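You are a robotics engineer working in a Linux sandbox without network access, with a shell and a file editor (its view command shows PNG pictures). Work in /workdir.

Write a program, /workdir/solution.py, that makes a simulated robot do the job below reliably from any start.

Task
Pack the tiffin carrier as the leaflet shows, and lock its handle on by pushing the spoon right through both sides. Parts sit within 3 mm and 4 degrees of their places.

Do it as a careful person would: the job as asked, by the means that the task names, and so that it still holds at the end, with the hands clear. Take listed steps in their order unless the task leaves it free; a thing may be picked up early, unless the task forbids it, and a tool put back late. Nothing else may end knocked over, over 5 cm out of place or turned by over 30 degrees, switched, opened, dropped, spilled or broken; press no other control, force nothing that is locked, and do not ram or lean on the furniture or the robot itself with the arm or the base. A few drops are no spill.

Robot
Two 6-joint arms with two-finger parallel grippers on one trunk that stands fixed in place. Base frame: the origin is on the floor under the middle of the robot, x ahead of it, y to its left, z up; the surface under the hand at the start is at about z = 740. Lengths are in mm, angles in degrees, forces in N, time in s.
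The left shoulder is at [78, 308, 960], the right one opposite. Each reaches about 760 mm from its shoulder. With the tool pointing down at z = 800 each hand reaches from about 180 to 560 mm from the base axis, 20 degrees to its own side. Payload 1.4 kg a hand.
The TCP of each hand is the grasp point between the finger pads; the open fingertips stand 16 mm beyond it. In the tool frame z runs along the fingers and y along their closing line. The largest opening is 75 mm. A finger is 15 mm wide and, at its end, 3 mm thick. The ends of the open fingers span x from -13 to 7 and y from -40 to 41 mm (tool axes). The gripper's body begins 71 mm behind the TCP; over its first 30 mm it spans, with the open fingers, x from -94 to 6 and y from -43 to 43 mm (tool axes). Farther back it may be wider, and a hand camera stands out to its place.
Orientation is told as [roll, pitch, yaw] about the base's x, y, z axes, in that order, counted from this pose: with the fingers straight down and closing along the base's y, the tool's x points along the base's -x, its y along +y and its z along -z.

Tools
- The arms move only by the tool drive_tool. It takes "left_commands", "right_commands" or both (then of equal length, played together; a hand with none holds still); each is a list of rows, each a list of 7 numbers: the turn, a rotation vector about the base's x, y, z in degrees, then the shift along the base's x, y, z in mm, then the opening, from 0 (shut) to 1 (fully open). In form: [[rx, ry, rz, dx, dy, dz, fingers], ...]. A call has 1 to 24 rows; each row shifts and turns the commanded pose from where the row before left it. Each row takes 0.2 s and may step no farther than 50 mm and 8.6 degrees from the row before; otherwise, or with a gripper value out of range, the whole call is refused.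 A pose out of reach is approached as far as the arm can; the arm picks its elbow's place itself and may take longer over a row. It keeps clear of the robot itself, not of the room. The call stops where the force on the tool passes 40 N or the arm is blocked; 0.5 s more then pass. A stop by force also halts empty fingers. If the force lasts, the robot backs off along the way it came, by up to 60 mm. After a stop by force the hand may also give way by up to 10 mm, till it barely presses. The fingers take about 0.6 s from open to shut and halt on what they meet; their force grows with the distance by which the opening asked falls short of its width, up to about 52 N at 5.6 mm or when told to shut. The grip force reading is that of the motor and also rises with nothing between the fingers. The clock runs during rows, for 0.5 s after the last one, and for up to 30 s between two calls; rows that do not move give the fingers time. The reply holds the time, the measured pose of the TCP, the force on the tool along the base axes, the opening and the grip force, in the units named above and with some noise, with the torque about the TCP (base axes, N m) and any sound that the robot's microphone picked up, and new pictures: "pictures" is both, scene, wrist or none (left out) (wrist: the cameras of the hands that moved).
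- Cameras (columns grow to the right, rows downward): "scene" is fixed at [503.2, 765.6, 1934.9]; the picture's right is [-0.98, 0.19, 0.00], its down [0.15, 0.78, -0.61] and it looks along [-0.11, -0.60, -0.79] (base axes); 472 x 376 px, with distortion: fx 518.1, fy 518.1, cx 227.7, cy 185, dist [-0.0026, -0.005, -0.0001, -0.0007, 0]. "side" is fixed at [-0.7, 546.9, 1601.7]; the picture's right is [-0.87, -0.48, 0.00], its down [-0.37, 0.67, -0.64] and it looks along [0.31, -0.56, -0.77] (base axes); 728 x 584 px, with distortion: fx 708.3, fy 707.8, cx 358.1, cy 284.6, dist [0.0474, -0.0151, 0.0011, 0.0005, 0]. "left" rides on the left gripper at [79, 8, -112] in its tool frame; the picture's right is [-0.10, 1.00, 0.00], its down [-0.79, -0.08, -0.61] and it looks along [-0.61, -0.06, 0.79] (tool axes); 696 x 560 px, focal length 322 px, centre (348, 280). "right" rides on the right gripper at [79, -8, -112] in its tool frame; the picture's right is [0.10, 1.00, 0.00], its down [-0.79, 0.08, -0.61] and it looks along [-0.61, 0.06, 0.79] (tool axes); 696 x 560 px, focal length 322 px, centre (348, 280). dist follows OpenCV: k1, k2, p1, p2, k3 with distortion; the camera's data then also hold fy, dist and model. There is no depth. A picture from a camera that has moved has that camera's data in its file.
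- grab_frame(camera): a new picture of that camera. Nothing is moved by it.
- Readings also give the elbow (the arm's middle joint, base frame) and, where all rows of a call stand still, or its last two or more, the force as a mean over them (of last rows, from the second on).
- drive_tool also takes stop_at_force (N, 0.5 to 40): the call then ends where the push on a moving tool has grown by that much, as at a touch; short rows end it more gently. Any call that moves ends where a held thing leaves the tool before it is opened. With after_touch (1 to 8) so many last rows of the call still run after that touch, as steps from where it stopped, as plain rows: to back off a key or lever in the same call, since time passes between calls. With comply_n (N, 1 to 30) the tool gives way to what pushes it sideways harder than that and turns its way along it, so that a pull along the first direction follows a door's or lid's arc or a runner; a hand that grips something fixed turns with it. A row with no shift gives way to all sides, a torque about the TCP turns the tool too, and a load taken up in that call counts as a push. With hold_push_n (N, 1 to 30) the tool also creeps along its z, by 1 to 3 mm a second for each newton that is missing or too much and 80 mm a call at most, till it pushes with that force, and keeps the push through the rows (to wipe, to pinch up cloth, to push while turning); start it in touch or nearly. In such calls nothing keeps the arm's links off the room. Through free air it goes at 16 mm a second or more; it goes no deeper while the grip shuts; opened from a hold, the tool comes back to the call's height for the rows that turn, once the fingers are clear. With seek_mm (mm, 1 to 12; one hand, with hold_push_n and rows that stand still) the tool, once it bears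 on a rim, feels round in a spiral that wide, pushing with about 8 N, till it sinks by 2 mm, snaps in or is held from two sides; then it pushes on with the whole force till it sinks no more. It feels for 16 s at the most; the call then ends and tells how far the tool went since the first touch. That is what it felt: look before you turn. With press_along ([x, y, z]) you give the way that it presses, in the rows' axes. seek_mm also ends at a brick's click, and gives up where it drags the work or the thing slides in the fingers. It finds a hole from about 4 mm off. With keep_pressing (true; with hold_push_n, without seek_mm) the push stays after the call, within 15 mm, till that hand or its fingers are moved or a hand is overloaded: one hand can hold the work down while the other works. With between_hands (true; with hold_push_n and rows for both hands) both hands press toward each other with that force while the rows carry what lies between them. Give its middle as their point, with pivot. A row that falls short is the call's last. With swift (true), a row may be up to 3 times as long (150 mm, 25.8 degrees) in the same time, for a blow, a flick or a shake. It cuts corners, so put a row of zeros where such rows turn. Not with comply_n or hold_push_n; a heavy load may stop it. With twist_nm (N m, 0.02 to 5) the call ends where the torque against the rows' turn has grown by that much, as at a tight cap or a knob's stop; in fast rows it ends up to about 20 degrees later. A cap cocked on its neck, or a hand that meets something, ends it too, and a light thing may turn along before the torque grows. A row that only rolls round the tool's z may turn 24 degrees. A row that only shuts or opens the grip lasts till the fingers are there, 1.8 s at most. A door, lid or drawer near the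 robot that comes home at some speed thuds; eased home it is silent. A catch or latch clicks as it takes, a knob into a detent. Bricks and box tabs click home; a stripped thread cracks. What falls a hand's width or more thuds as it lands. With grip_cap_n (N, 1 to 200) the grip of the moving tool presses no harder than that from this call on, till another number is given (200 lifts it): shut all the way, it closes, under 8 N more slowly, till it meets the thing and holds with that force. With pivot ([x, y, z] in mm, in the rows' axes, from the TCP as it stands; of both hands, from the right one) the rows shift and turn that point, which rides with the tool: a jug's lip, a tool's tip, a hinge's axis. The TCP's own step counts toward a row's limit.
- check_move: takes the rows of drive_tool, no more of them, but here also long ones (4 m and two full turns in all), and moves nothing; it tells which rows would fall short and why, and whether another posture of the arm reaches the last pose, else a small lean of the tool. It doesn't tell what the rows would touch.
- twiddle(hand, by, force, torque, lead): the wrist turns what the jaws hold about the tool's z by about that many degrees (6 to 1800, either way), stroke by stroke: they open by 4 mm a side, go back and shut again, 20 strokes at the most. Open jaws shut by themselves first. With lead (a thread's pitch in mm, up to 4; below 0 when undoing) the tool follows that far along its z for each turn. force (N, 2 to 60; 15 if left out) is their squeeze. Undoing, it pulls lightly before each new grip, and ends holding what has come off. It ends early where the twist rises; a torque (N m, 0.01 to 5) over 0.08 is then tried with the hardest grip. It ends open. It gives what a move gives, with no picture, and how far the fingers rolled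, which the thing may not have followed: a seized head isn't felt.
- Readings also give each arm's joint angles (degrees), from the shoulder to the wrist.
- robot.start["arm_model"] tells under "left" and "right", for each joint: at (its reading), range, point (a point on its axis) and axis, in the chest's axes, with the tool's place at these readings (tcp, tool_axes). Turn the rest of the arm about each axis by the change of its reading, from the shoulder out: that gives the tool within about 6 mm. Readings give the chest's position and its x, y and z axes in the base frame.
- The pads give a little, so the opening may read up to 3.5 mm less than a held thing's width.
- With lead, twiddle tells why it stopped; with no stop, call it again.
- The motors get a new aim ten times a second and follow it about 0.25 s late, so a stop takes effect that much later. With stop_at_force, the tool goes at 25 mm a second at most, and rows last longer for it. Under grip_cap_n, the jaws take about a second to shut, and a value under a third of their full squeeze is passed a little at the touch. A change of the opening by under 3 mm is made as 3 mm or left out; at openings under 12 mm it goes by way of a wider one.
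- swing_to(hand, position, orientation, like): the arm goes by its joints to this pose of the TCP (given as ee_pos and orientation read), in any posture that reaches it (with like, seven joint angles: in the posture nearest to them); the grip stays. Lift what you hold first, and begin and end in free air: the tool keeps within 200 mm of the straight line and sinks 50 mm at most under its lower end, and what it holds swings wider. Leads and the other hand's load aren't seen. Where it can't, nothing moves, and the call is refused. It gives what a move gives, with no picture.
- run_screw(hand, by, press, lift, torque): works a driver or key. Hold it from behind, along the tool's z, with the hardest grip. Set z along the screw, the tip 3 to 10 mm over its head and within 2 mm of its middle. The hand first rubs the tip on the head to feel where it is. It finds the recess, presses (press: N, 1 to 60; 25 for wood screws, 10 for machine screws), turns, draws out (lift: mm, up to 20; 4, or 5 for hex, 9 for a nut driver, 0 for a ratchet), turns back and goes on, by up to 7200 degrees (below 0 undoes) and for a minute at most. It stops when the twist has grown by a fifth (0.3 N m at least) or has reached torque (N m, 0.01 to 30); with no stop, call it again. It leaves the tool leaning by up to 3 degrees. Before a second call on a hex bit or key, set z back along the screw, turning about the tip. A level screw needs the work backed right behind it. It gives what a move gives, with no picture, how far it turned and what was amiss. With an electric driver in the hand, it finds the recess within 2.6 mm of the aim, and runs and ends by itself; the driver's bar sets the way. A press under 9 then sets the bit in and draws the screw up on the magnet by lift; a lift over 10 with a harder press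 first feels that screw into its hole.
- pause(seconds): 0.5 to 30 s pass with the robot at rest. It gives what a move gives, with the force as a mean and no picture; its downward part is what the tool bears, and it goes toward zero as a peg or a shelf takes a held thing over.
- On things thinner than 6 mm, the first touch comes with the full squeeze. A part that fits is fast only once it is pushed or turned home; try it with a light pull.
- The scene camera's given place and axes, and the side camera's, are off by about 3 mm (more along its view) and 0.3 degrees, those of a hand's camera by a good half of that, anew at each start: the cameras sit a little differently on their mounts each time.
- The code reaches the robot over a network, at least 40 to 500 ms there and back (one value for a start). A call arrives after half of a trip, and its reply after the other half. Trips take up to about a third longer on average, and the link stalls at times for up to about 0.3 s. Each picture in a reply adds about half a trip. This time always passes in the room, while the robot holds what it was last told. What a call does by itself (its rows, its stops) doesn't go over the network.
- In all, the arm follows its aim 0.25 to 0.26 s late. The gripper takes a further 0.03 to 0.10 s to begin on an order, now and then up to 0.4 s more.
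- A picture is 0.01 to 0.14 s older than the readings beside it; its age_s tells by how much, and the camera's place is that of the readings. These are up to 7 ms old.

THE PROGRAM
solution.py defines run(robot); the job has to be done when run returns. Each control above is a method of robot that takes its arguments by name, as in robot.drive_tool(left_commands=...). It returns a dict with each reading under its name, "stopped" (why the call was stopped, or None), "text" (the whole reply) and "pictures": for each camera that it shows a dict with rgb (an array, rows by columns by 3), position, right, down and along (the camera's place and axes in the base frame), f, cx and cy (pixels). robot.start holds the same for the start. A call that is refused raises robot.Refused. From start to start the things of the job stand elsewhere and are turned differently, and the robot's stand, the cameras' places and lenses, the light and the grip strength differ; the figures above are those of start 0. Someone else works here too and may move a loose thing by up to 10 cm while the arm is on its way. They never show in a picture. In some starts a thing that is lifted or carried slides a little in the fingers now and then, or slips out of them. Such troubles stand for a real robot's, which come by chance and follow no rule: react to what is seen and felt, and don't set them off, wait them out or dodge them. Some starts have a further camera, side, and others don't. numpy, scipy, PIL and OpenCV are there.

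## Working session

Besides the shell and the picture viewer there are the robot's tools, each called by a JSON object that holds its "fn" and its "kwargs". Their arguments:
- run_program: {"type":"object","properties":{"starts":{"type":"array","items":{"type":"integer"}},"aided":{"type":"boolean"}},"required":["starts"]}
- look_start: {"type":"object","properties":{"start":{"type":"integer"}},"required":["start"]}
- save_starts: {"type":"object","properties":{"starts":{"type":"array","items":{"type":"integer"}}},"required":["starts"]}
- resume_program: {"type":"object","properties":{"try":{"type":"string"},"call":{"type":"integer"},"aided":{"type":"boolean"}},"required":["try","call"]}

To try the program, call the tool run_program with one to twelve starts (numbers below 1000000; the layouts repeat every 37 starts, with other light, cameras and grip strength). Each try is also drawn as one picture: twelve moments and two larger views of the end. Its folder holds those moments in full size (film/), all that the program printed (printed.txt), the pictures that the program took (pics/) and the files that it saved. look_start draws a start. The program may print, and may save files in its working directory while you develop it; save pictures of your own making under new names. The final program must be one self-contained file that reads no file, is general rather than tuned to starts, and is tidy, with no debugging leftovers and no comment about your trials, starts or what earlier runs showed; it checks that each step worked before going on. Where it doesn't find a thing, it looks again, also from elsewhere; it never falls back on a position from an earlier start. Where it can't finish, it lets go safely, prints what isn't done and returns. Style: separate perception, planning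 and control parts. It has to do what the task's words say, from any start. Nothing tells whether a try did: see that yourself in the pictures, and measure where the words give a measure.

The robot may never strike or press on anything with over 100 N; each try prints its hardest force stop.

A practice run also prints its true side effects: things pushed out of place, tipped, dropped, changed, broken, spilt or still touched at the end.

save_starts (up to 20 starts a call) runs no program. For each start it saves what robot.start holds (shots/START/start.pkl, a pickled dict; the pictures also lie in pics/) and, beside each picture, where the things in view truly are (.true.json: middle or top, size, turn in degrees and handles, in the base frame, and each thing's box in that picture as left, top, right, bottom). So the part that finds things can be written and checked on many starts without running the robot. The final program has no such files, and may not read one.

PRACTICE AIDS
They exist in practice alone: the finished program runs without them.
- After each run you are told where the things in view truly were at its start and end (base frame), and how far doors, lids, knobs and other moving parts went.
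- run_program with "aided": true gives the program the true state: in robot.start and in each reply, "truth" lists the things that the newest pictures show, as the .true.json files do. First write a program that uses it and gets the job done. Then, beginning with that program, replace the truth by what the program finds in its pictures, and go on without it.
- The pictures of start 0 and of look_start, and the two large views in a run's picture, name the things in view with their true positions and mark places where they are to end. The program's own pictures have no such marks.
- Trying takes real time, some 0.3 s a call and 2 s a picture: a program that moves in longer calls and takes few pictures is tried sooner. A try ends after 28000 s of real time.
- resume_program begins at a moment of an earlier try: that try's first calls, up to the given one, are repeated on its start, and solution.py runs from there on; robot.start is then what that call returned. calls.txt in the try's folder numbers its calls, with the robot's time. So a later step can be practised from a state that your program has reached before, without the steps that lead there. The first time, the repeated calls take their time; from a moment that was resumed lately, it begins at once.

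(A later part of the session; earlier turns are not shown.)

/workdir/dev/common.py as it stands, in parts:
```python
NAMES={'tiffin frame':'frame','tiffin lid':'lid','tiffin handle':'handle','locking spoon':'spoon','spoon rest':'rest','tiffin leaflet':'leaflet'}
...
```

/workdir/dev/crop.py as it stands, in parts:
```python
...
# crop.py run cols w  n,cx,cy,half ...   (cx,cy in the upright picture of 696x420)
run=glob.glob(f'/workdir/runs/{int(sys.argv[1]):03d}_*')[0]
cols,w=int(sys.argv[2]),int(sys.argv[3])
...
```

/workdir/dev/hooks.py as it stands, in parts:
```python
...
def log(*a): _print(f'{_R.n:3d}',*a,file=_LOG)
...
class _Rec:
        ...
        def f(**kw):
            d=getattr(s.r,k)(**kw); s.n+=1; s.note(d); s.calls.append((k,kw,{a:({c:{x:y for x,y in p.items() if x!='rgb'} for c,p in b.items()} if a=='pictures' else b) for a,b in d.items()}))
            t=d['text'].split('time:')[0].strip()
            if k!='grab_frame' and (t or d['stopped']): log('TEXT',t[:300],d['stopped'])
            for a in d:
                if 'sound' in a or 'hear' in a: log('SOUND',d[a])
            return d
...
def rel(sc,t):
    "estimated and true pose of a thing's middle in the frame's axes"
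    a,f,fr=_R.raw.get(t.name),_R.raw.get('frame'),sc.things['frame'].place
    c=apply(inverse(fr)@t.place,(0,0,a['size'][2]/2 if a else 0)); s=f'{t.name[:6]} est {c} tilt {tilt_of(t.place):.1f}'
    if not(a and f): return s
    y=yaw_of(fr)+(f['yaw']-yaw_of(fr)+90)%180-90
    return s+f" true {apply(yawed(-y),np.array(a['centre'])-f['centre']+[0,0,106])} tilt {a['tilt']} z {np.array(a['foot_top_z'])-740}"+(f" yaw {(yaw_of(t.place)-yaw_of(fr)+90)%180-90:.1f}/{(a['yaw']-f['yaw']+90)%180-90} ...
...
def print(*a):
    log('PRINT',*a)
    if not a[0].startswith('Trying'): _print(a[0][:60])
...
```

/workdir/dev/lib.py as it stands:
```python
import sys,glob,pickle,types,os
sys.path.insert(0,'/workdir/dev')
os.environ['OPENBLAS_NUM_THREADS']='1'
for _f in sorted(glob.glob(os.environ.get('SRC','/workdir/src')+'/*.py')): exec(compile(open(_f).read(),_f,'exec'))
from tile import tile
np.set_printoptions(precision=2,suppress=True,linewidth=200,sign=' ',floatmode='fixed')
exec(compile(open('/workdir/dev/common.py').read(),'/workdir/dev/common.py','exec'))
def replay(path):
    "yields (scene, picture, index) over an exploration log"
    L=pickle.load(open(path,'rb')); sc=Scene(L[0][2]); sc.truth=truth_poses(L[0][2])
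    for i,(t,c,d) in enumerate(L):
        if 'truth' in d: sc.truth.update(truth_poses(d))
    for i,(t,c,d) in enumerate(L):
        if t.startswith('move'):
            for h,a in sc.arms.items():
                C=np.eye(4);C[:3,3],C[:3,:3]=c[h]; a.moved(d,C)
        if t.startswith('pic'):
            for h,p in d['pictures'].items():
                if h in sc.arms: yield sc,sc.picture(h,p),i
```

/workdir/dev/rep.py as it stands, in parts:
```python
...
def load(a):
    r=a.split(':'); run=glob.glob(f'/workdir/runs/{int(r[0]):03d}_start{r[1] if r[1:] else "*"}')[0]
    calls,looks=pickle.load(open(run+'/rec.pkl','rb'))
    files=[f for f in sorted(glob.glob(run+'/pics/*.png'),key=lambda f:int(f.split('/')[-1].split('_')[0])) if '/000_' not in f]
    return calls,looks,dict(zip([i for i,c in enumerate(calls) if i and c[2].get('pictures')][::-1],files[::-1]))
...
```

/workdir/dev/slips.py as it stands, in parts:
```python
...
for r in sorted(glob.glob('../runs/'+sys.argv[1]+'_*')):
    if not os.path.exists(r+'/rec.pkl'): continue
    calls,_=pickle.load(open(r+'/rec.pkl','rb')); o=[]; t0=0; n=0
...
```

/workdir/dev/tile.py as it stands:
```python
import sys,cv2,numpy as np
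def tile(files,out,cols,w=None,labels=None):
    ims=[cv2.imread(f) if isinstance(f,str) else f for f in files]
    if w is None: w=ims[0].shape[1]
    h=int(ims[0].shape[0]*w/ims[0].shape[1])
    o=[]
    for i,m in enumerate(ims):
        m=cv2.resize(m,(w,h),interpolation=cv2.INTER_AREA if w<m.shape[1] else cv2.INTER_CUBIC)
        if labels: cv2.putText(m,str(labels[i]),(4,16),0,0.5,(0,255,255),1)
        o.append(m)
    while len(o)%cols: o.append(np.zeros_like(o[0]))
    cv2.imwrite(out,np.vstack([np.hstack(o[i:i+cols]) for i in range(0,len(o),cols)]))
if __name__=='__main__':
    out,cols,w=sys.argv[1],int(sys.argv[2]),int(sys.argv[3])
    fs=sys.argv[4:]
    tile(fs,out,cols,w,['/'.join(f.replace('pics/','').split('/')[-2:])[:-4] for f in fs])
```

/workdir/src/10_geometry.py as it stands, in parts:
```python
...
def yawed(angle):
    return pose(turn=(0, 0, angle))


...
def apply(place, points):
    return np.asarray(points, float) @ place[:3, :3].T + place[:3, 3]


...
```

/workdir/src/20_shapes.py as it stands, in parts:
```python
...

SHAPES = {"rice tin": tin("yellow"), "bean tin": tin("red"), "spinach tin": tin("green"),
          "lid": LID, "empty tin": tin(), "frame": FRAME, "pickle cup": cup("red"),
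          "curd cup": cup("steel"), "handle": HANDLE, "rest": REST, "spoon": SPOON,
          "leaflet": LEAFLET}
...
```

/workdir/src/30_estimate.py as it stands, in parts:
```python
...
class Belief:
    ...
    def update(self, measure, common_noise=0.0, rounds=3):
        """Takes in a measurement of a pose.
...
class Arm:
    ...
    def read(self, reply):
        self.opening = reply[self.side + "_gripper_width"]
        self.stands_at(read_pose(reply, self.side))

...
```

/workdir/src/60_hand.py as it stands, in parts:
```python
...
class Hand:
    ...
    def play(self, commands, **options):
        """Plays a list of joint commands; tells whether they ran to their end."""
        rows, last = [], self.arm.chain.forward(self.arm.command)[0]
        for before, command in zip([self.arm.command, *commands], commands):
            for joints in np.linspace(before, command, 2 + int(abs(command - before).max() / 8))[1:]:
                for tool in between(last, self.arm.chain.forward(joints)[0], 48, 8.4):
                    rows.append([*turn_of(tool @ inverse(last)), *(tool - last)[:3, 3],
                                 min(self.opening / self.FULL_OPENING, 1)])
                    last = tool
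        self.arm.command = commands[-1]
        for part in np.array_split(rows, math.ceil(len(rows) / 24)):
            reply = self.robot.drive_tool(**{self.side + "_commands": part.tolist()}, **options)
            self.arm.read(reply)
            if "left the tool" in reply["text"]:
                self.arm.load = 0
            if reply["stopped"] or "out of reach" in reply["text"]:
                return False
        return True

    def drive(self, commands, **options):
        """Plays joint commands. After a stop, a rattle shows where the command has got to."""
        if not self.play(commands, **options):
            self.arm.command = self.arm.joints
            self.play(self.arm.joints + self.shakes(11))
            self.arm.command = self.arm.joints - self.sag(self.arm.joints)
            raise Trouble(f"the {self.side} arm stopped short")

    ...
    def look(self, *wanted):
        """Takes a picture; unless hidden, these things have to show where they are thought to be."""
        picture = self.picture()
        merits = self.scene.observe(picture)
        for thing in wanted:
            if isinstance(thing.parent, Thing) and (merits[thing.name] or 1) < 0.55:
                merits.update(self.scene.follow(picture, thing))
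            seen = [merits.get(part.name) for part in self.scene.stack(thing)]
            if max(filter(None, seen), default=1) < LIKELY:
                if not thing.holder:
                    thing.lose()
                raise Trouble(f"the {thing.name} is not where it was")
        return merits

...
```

```bash
cd /workdir/dev && cat > fin.py <<'E'
"fin.py RUN: true final offsets from the places, and the retries"
from lib import *
import re
G={'rice tin':(0,0,30),'spinach tin':(0,0,69),'bean tin':(0,0,108),'empty tin':(0,0,147),'pickle cup':(24,0,145),'curd cup':(-24,0,145),'lid':(0,0,177),'handle':(0,0,214),'spoon':(17,0,191)}
for r in sorted(glob.glob(f'/workdir/runs/{int(sys.argv[1]):03d}_*')):
    calls,_=pickle.load(open(r+'/rec.pkl','rb')); raw={}; rel={}
    for k,kw,d in calls:
        now={NAMES.get(t['name'],t['name']):t for t in d.get('truth',[])}; raw.update(now); f=raw.get('frame')
        for n in now:
            if n in G and f: rel[n]=(apply(yawed(-f['yaw']),np.array(raw[n]['centre'])-f['centre']+[0,0,106])-G[n],raw[n]['tilt'])
    L=open(r+'/log.txt').read().split('\n'); ev=[]
    for l in L:
        w=l.split()
        if 'PRINT Trying' in l: ev.append(w[0]+':'+re.sub(r'the |is |\.','',l.split('again: ')[1]).replace('not where it was','?').replace(' arm stopped short','-stop')[:24])
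        if 'left the tool' in l: ev.append(w[0]+':SLIP')
        if 'SITS False' in l: ev.append(w[0]+':!'+l.split('] ')[1][:4])
    print(r[-11:].split('start')[1],' '.join(f"{n[:2]}{np.linalg.norm(rel[n][0]):.1f}"+(f"/{rel[n][1]}" if rel[n][1] else '') for n in G if n in rel),'|',', '.join(ev))
E
python3 fin.py 20
```

```text
45 ri1.0 sp0.0 be0.0 em1.0 pi3.6 cu1.0 li2.0 ha359.7 sp241.3 | 285:!curd, 335:something holds right ha, 342:something holds right ha, 345:lid ?, 347:lid ?, 349:lid ?
47 ri0.0 sp1.4 be1.4 em1.0 pi1.4 cu1.8 li2.2 ha0.0 sp2.1 | 165:!bean, 210:SLIP, 211:right-stop, 326:!curd, 539:!spoo, 563:!spoo
51 ri0.0 sp0.0 be1.0 em2.2 pi0.4 cu1.1 li2.2 ha1.4 sp1.2 | 25:SLIP, 26:right-stop, 247:pickle cup ?
52 ri1.0 sp1.0 be2.2 em2.0 pi0.6 cu1.6 li1.0 ha1.0 sp1.0 | 58:frame ?, 218:!empt, 258:SLIP, 259:right-stop, 362:handle ?, 372:handle ?, 447:something holds right ha, 528:!spoo
56 ri1.4 sp1.4 be1.4 em1.0 pi0.4 cu2.0 li1.0 ha1.0 sp1.8 | 261:!pick, 290:!pick, 345:!curd
58 ri1.0 sp1.4 be1.0 em1.0 pi1.4 cu1.5 li1.0 ha1.4 sp1.2 | 299:something holds right ha, 446:!spoo
59 ri1.0 sp1.0 be1.4 em1.4 pi1.0 cu1.4 li1.4 ha1.4 sp1.1 | 225:!pick, 253:!pick, 311:!curd
68 ri1.4 sp1.0 be1.0 em1.0 pi1.2 cu1.1 li2.0 ha1.0 sp1.2 | 467:!spoo
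```

```bash
cd /workdir/dev && ./lq 20:45 255 350 | sed -E 's/ (spoo|hand|fram|empt) [0-9]+//g' | cut -c1-200 | grep -v DONE
```

```text
255 look r curd 78 e [282.9 142.6 13.2] t0 true [281.4 144.2 13] t0 256 slide r[-1.3 1.8 1.9]
257 look r curd 79 e [282.9 142.6 13.2] t0 true [281.4 144.2 13] t0 258 slide r[-1.3 3.5 1]
259 look r curd 66 e [282.9 142.6 13.2] t0 true [281.4 144.2 13] t0 260 R [-2.2 3.3 0.3] 261 R [-0.3 1.4 0.4] 262 R [2.3 0.4 1] 263 R [-0.4 -1.4 0.8] 264 fingers r 0 -> 40.7 52.9 265 slide r[1 -0.7 1.
266 look r curd 57 e [283.8 144.3 40.6] t0.5 true [282.8 144.2 40] t0
266 PLAN curd cup right 24 direct yaw 180 t36 way [0 0 50] 268 travel r[3 1.1 1.2]
269 look r curd 50  e [-26.9 2.7 196.8] t0.7 true [-26.2 2.1 196] t1 270 R [1.8 1.7 1.5] 271 slide r[0.2 -0.4 -4]
272 look r lid 64 e [-24 -1.8 150.5] t0 true [-23.3 -2.1 150] t0 273 R [0.3 -0.8 0.3] 274 R [2.1 -0.5 0.3]
275 look r lid 64 e [-25.1 2.1 146.1] t0.6 true [-24.7 2.1 146] t0 276 R [2.7 0.5 0.3]
277 look r lid 64 e [-26.4 1.1 146.3] t0.5 true [-26.2 0.7 146] t0 278 R [1.8 -0.5 0.4]
279 look r lid 65 e [-24.7 0.9 146.3] t0.5 true [-24.7 0.7 146] t0 280 fingers r 50 -> 50.5 0.1 281 slide r[0.9 -1.8 -0.9]
282 look r curd 80  283 fingers r 75 -> 74.7 0 284 travel r[0.5 -0.2 -0.9]
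285 look r pick 80 curd 72  e [-25.1 0.6 146.1] t0.6 true [-24.7 0.7 145] t0
285 SITS False [-1.7 1.3 0.2] curd c est [-25.7 1.3 145.2] t0 true [-24.7 0.7 145] t0
285 PLAN curd cup right 24 direct yaw 180 t36 way [0 0 50] 286 fingers r 50 -> 49.6 0.1 287 travel r[0.3 -0 0.1]
288 look r pick 92 curd 83  e [-25.8 1.1 145.3] t0 true [-24.7 0.7 145] t0 289 slide r[1.1 -0.5 -1.8]
290 look r curd 88  e [-25.7 1 145.4] t0 true [-24.7 0.7 145] t0 291 slide r[-1.7 2.6 -1.7]
292 look r curd 85 e [-25.7 1 145.4] t0 true [-24.7 0.7 145] t0 293 R [0.7 1.5 -0.6] 294 R [-1.9 -1.9 -1.9] 295 R [0.1 0.1 1.2] 296 R [1.9 1 2.2] 297 fingers r 0 -> 41.2 52.7
297 PLAN curd cup right 16 direct yaw 180 t36 way [0 0 50] 298 slide r[0.8 0.7 0.2]
299 look r e [-25.1 -0.4 154.9] t0.1 true [-23.3 -0.7 155] t0 300 R [-0.3 -0.1 -0.1] 301 R [0.9 1 0.4]
302 look r e [-25.2 -0.4 146.2] t0.2 true [-23.3 -0.7 146] t0 303 R [2.4 0.3 -0.1]
304 look r e [-26.5 -0.1 145.9] t0.6 true [-25.5 0 146] t0 305 R [0.8 0.9 1.4]
306 look r e [-25 0.5 147.1] t0.2 true [-23.3 0.7 147] t0 307 fingers r 50 -> 50.2 0.1 308 slide r[1 -0.1 -0]
309 look r pick 93 curd 83  310 fingers r 75 -> 75 0 311 travel r[1.6 0.7 -0.8]
312 look r pick 81 curd 69  e [-24.4 0.9 145.8] t0.2 true [-23.3 0.7 145] t0
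312 SITS True [-0.7 1.3 0.3] curd c est [-24.7 1.3 145.3] t0 true [-23.3 0.7 145] t0
312 PLAN lid right 22 direct yaw 160 t27 way [0 0 58] 313 fingers r 39 -> 39 0.1 314 travel r[0.6 -2.5 0.1]
315 look r lid 69 e [26.1 -130.3 13.1] t0 true [26.9 -130.1 13] t0 316 slide r[-0.7 -3.1 -0.2]
317 look r lid 66 e [26.1 -130.2 13.1] t0 true [26.9 -130.1 13] t0 318 slide r[1 -0.1 0.9]
319 look r lid 69 e [26.1 -130.2 13.1] t0 true [26.9 -130.1 13] t0 320 R [0.1 -0.4 -0.9] 321 R [-0.9 0.6 1.6] 322 R [1.7 -0.3 1.4] 323 R [0.8 -0.1 -0.7] 324 fingers r 0 -> 20.9 53.3 325 slide r[3.1 1.
326 look r lid 71  e [23.2 -129.9 40] t0.4 true [24 -130.1 40] t0
326 PLAN lid right 16 direct yaw 165 t27 way [0 0 58] 327 travel r[2.3 -1.9 0]
328 look r lid 76 pick 75  e [-1.2 1.4 235.9] t0.1 true [-1.4 1.4 234] t0 329 R [0.6 1.6 0.7] 330 slide r[2.6 1.5 6.3]
331 look r lid 15  e [-2.9 1.6 193.1] t1.2 true [-7.1 2.8 193] t33 332 R [3.5 -0.8 8.6] 333 R [2.7 1.1 8.1] 334 R [2.6 1 8] 335 R [3 0.4 7.7]
335 PRINT Trying again: something holds the right hand back. 336 slide r[1.2 -0.7 -1.9]
336 PLAN lid right 13 direct yaw 165 t27 way [0 0 58] 337 slide r[1.3 1.6 5.6]
338 look r lid 17  e [-2.2 -0.2 192.4] t0.4 true [-6.4 0.7 193] t32 339 R [1.8 1.7 8.3] 340 R [2.8 0.8 7.9] 341 R [2.7 1.2 7.8] 342 R [2.1 1.9 7.5]
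342 PRINT Trying again: something holds the right hand back. 343 slide r[1.8 0.2 1.3] 344 travel r[-0.7 -0.6 0.2]
345 look r lid 12 e [-42.7 -148.2 53.7] t0.6 true [-46.7 -148.5 54] t31
345 PRINT Trying again: the lid is not where it was. 346 travel r[1 -1 0.1]
347 look r lid 11 e [-44.2 -148.1 53.5] t0.2 true [-48.1 -148.5 55] t31
347 PRINT Trying again: the lid is not where it was. 348 travel r[0.2 -0.3 0.3]
349 look r lid 12 e [-44 -148.5 53.7] t0.2 true [-48.1 -148.5 55] t31
349 PRINT Trying again: the lid is not where it was. 350 travel r[0.8 -0.7 0.6] 
```

```bash
cd /workdir/dev && cat > rs.py <<'E'
import glob,re,sys,numpy as np
np.set_printoptions(precision=0,suppress=True)
for r in sorted(glob.glob(f'/workdir/runs/{int(sys.argv[1]):03d}_*')):
    E={'l':[],'r':[]}; side='r'
    for l in open(r+'/log.txt'):
        w=l.split()
        if len(w)>2 and w[1] in('slide','ease'): side=w[2]
        if len(w)>1 and w[1]=='rattle':
            v=[float(x) for x in re.findall(r'-?[\d.]+',l)[1:]]
            if np.linalg.norm(v[6:])<6: E[side].append(v)
    print(r[-2:],*[f"{s} n{len(v)} sd{np.std(v,0)[:6]} mean{np.mean(v,0)[:6]} {np.median(np.linalg.norm(np.array(v)[:,6:],axis=1)):.1f}".replace('. ',' ') for s,v in E.items() if v])
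E
python3 rs.py 20; ./lg 20:45 255 325 rattle | tr '\n' ' ' | sed 's/rattle //g'; cat rat.py x4.py fric.py | cut -c1-220
```

```text
45 r n99 sd[15 19 33 34 14 17.] mean[ 5  2 -9  6  2  2.] 1.8
47 l n32 sd[17 21 42 43 22 18.] mean[ 3 -9  9 -6 -1  3.] 1.8 r n131 sd[15 18 27 26 16 17.] mean[-5 -2 -3  4 -4  1.] 1.4
51 l n30 sd[23 26 40 42 24 20.] mean[-14  11 -11  -6  -6 -12.] 1.6 r n111 sd[19 20 30 26 16 18.] mean[-1  7 -5 -1 -3 -1.] 1.4
52 r n147 sd[21 28 39 31 24 21.] mean[ -4 -10   7  -1  -3  -5.] 1.7
56 l n66 sd[18 19 29 29 16 17.] mean[-2 -4  3 -0 -1 -2.] 2.0 r n101 sd[16 15 23 22 17 19.] mean[-4 -0 -5  2 -3 -2.] 1.4
58 r n134 sd[18 18 23 25 16 16.] mean[ 2 -5  5 -5 -1 -1.] 1.6
59 r n131 sd[18 18 26 27 15 18.] mean[-2 -2 -1  2 -1 -2.] 1.5
68 l n8 sd[19 24 18 43 19 15.] mean[ -0  -1  11 -17   5  -7.] 2.5 r n125 sd[18 19 25 26 16 17.] mean[ 5  0  0 -4  2  2.] 1.4
260 [44 -34 26 71 -14 69] [-2.2 3.3 0.3] 261 [33 -6 -3 36 15 20] [-0.3 1.4 0.4] 262 [18 -6 -12 -20 7 15] [2.3 0.4 1] 263 [-22 -17 4 3 6 -29] [-0.4 -1.4 0.8] 270 [12 26 -58 5 6 -2] [1.8 1.7 1.5] 273 [-5 -10 6 -2 3 -42] [0.3 -0.8 0.3] 274 [-13 -2 14 -63 9 8] [2.1 -0.5 0.3] 276 [-8 14 -3 -68 5 11] [2.7 0.5 0.3] 278 [-15 -2 9 -46 -1 -11] [1.8 -0.5 0.4] 293 [18 26 -18 -16 16 7] [0.7 1.5 -0.6] 294 [-7 -7 35 18 14 -5] [-1.9 -1.9 -1.9] 295 [1 -2 -29 36 8 7] [0.1 0.1 1.2] 296 [4 -3 -30 -15 17 16] [1.9 1 2.2] 300 [-7 -6 12 -10 -29 -42] [-0.3 -0.1 -0.1] 301 [2 13 -20 -9 -12 -8] [0.9 1 0.4] 303 [-11 11 13 -81 -2 -6] [2.4 0.3 -0.1] 305 [6 4 -33 14 -2 -5] [0.8 0.9 1.4] 320 [-14 26 -23 28 -18 -5] [0.1 -0.4 -0.9] 321 [17 -27 -17 59 -4 -11] [-0.9 0.6 1.6] 322 [-17 -20 -8 7 9 -3] [1.7 -0.3 1.4] 323 [-7 29 -35 29 2 -10] [0.8 -0.1 -0.7] from rp import *
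def data(r,side='right'):
    q=r.split(':'); run=f"/workdir/runs/{int(q[0]):03d}_start{q[1]}"
    calls,_=pickle.load(open(run+'/rec.pkl','rb')); EV,_=pickle.load(open(run+'/ev.pkl','rb')); sc=Scene(calls[0][2]); rows=[]; arm=sc.arms[side]; last=None
    for n,o,name,a,k in EV:
        if name=='read' and o[1]==side:
            R=np.array(calls[n][1][side+'_commands']); j=arm.chain.solve(read_pose(calls[n][2],side)[None])[0][0]
            rat=len(R)==11 and np.linalg.norm(R[3,3:6]+R[4,3:6])<.5*np.linalg.norm(R[3,3:6])
            rows.append(dict(n=n,rat=rat,j=j,c=a[0],load=a[1],j0=last,raw=np.array(calls[n][2][side+'_joint angles'])[Chain.JOINTS],t=calls[n][2]['time'])); last=j
    return rows
if __name__=='__main__':
  for r in sys.argv[1:]:
    D=data(r); P=[(a,b) for a,b in zip(D,D[1:]) if a['rat'] and b['rat'] and a['load']==b['load'] and b['n']==a['n']+1]
    dj=np.array([b['j']-a['j'] for a,b in P]); dc=np.array([b['c']-a['c'] for a,b in P])
    g=(dj*dc).sum(0)/(dc*dc).sum(0)
    print(r,len(P),'gain',g,'dc',dc.std(0),'d(e)',1.48*np.median(abs(dj-dc),0),'dt',np.percentile([b['t']-a['t'] for a,b in P],[0,50,100]))
def run(robot):
    job=Job(robot); h=job.hands['right']; a=h.arm; out={}
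    h.slide(grasp((400,-150,1000),20,25),30); q=a.joints.copy(); F=h.friction(q); S=np.array([1,1,-1,1,1,1]); rnd=np.random.default_rng(1)
    def go(k,cs): h.drive(list(cs)); out.setdefault(k,[]).append(np.r_[a.command-q,a.joints-q])
    def rat(amp,rep=1): return np.outer(np.r_[np.repeat(amp*np.resize([1,-1],len(amp)),rep),0],S*F)
    for i in range(6): go('same',q+h.RATTLE*F)
    for v in [*np.arange(.15,1.3,.15),*np.arange(.45,-1.3,-.15),*np.arange(-.45,1.0,.15)]: go('stair',[q+v*S])
    for i in range(2): go('creep',[a.command]*20)
    for k,R in dict(std=h.RATTLE*F,long=rat(np.linspace(2.2,.6,20)),slow=rat(np.linspace(1.5,.6,10),2),big=rat(np.linspace(3,1,10))).items():
        for i in range(6): go(k,q+rnd.normal(0,.4,6)+R)
    out['F']=F; pickle.dump(out,open('x4.pkl','wb'))
from lib import *
def series(run):
    calls,looks=pickle.load(open(run+'/rec.pkl','rb')); st=calls[0][2]; sc=Scene(st)
    C={s:read_pose(st,s) for s in sc.arms}; Q={s:sc.arms[s].joints for s in sc.arms}; out=[]
    for i,(k,kw,d) in enumerate(calls):
        if k!='drive_tool': continue
        for s,a in sc.arms.items():
            rows=kw.get(s+'_commands')
            if not rows: continue
            cs=[C[s]]
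            for r in rows:
                T=pose(turn=r[:3])@C[s]; T[:3,3]=C[s][:3,3]+r[3:6]; C[s]=T; cs.append(T)
            cs=a.chain.solve(np.array(cs))[0]; q=a.chain.solve(read_pose(d,s)[None])[0][0]
            tool,p,ax=a.chain.forward(q); F=np.array(d[s+'_contact_force']); M=np.array(d[s+'_torque'])
            tau=np.array([ax[j]@(M+np.cross(tool[:3,3]-p[j],F)/1000) for j in range(6)])
            out.append(dict(n=i,side=s,cs=cs,q=q,q0=Q[s],tau=tau,g=a.chain.weight_torques(q),w=d[s+'_gripper_width'],chain=a.chain,stopped=d['stopped'])); Q[s]=q
    return out
if __name__=='__main__':
    S=series(sys.argv[1])
    E=np.array([o['q']-o['cs'][-1] for o in S]); T=np.array([o['tau'] for o in S])
    print('deg/Nm',[np.polyfit(E[:,j],T[:,j],1)[0].round(3)**-1 for j in range(6)],[np.corrcoef(E[:,j],T[:,j])[0,1].round(2) for j in range(6)])
    for o,e in zip(S,E): print(o['n'],o['side'][0],len(o['cs'])-1,o['w'],'dq',o['q']-o['q0'],'e',e,'g',o['g'][1:4].round(1))
```

```bash
cd /workdir/dev && python3 - <<'E'
import pickle,numpy as np
np.set_printoptions(linewidth=250)
o=pickle.load(open('../runs/018_start21/x4.pkl','rb')); S=np.array([1,1,-1,1,1,1])
a=np.array(o['stair']); print((a[:,0]*100).round().astype(int))
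print(((a[:,6:]*S).T*100).round().astype(int)); print(o['F'])
for k in ('same','creep','std','long','slow','big'):
    a=np.array(o[k]); e=a[:,6:]-a[:,:6]; print(k,(e.mean(0)*100).round(),(e.std(0)*100).round())
E
```

```text
[  15   30   45   60   75   90  105  120   45   30   15    0  -15  -30  -45  -60  -75  -90 -105 -120  -45  -30  -15    0   15   30   45   60   75   90]
[[ 20  12  19  22  24  38  49  62  40  29  23  20  19  12 -25 -34 -58 -57 -88 -89 -60 -55 -54 -50 -43  -4  12  19  35  34]
 [ 13  22  17  18  19  19  24  65  62  59  54  54  51  50   3   3  13  11 -12 -23 -26 -25 -22 -22 -19 -19 -15 -13  17   8]
 [-16  -7   0   1   3   0   8  57  58  52  34  16  13  13 -53 -56 -42 -44 -55 -64 -74 -71 -67 -64 -62 -57 -45 -43  -7 -18]
 [-29 -20  12  13  13  11  15  65  68  65  31  13  13  15 -37 -39 -25 -26 -75 -83 -71 -68 -57 -55 -55 -19 -11 -11   6  -6]
 [ -5 -20  -8  -2  -1  10  15  48  33  32  25  26  25  22 -13 -17 -24 -23 -54 -54 -46 -44 -49 -47 -48 -13 -10  -7  -1  -5]
 [  9   2   9  21  22  44  54  67  56  55  58  20  19  13 -21 -30 -42 -41 -70 -71 -54 -49 -57 -54 -56  -3   3   9  41  31]]
[0.28       0.74798242 0.64938617 0.59865462 0.50069736 0.4       ]
same [ -1.  12.  20. -17. -19.  -8.] [ 9. 10. 18.  5. 13.  7.]
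creep [-49. -74.  91. -88. -92. -53.] [3. 4. 9. 5. 1. 2.]
std [ -7.  -1.  44. -17. -16.  -4.] [11. 12. 10. 11. 12. 12.]
long [  3.   1.  29. -21. -17.  -2.] [11. 10. 11. 10.  8.  6.]
slow [-15.   1.  27. -12. -16. -14.] [ 5. 13. 21. 17.  8. 11.]
big [ -8.  -2.  30. -12. -21. -18.] [12.  8. 12. 11.  8.  9.]
```

```bash
cd /workdir/dev && cat > tr.py <<'E'
"tr.py RUN:start thing [from to]: changes of a thing's true place in the frame's axes (A=1: base axes)"
from lib import *
r=sys.argv[1].split(':'); calls,_=pickle.load(open(f'/workdir/runs/{int(r[0]):03d}_start{r[1]}/rec.pkl','rb')); raw={}; last=None
n=[k for k in SHAPES if k.startswith(sys.argv[2])][0]; a,b=map(int,sys.argv[3:] or (0,9999))
for i,(k,kw,d) in enumerate(calls):
    now={NAMES.get(t['name'],t['name']):t for t in d.get('truth',[])}; raw.update(now); f=raw['frame']
    if n in now and a<=i<=b:
        t=now[n]; v=(*(t['centre'] if n=='frame' or os.environ.get('A') else apply(yawed(-f['yaw']),np.array(t['centre'])-f['centre']+[0,0,106]).round(1)),t['yaw'],t['tilt'])
        if v!=last: print(f'{i}:',*[f'{x:g}' for x in v],end=' | '); last=v
print()
E
python3 tr.py 20:45 pick 235; ./lq 20:45 240 253 | sed -E 's/ (spoo|hand|fram|empt|lid) [0-9]+//g' | cut -c1-200; ./lq 20:52 436 450 | sed -E 's/ (spoo|curd|pick|empt) [0-9]+//g' | cut -c1-200;  ./lq 20:58 292 303 | sed -E 's/ (spoo|hand|empt) [0-9]+//g' | cut -c1-200
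```

```text
240 R [-0 -0.8 -0.6] 241 R [0.8 1.8 0.6]
242 look r  e [22 -1.1 145.9] t0.3 true [23.3 -0.7 146] t1 243 R [1.4 1.1 0.3]
244 look r  e [22.2 -0.2 145.8] t0.3 true [23.3 -0.7 146] t1 245 R [-0.9 0.1 0.9]
246 look r  e [24.2 -2 146.3] t0 true [25.5 -1.4 146] t1 247 fingers r 50 -> 50.4 0 248 slide r[1.1 0.4 0.2]
249 look r pick 59  250 fingers r 75 -> 75 0.1 251 travel r[-0.3 3.3 -0.3]
252 look r pick 77  e [25 -1.7 145.5] t0.4 true [26.2 -2.1 145] t0
252 SITS True [0.8 -1.5 0.1] pickle est [24.8 -1.6 145.1] t0 true [26.2 -2.1 145] t0
252 DONE pickle cup t 498
252 PLAN curd cup right 32 direct yaw 180 t36 way [0 0 50] 253 fingers r 60 -> 60 0 
436 travel r[-2.5 0.1 -0.5]
437 look r  e [19.6 223 20.1] t2.1 true [18.7 222 20] t0 yaw 43.6/43 438 slide r[-4.2 -0.1 -7.4]
439 look r  e [19.6 223 20.1] t2.1 true [18.7 222 20] t0 yaw 43.6/43 440 R [-0.3 -1 1] 441 slide r[3.3 0.2 -0.4]
442 look r e [18.9 223.1 20] t2.1 true [18.7 222 20] t0 yaw 43.8/43 443 R [-2 -0.1 0.2] 444 R [-1.8 -2 -2.6] 445 R [1 3 -0.4] 446 R [-3.2 -0.7 -6.8] 447 slide r[-1.4 0.8 -1.2]
447 PRINT Trying again: something holds the right hand back.
447 PLAN spoon right 43 direct yaw 0 t19 way [150 0 0] 448 travel r[-0.9 0.2 0.4]
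449 look r  e [19.1 224.2 20] t2.1 true [18.7 222 20] t0 yaw 43.9/43 450 slide r[-3.4 -1.9 -1.9] 
292 R [-2 0.5 -4.7] 293 slide r[-1.3 0.8 5.7]
294 look r  e [-286.5 -80.7 34.7] t0 true [-285.8 -81.7 34] t0 yaw -36.7/-36 295 R [0.1 0.8 5.4] 296 R [0.8 1.6 3.9] 297 R [-1.4 1.3 1.9] 298 R [1.3 -4.3 -6.8] 299 slide r[3.3 -2.5 2.3]
299 PRINT Trying again: something holds the right hand back.
299 PLAN handle right 37 direct yaw 180 t64 way [0 0 42] 300 travel r[-0.6 -0 0.5]
301 look r  e [-283.6 -80.2 34.7] t0 true [-283.6 -81.4 34] t0 yaw -33.5/-33 302 slide r[-0.5 0.3 2.9]
303 look r  e [-283.8 -79.9 34.6] t0 true [-283.6 -81.4 34] t0 yaw -33.5/-33 Traceback (most recent call last):
  File "/workdir/dev/tr.py", line 4, in <module>
    n=[k for k in SHAPES if k.startswith(sys.argv[2])][0]; a,b=map(int,sys.argv[3:] or (0,9999))
                                                           ^^^
ValueError: not enough values to unpack (expected 2, got 1)
```

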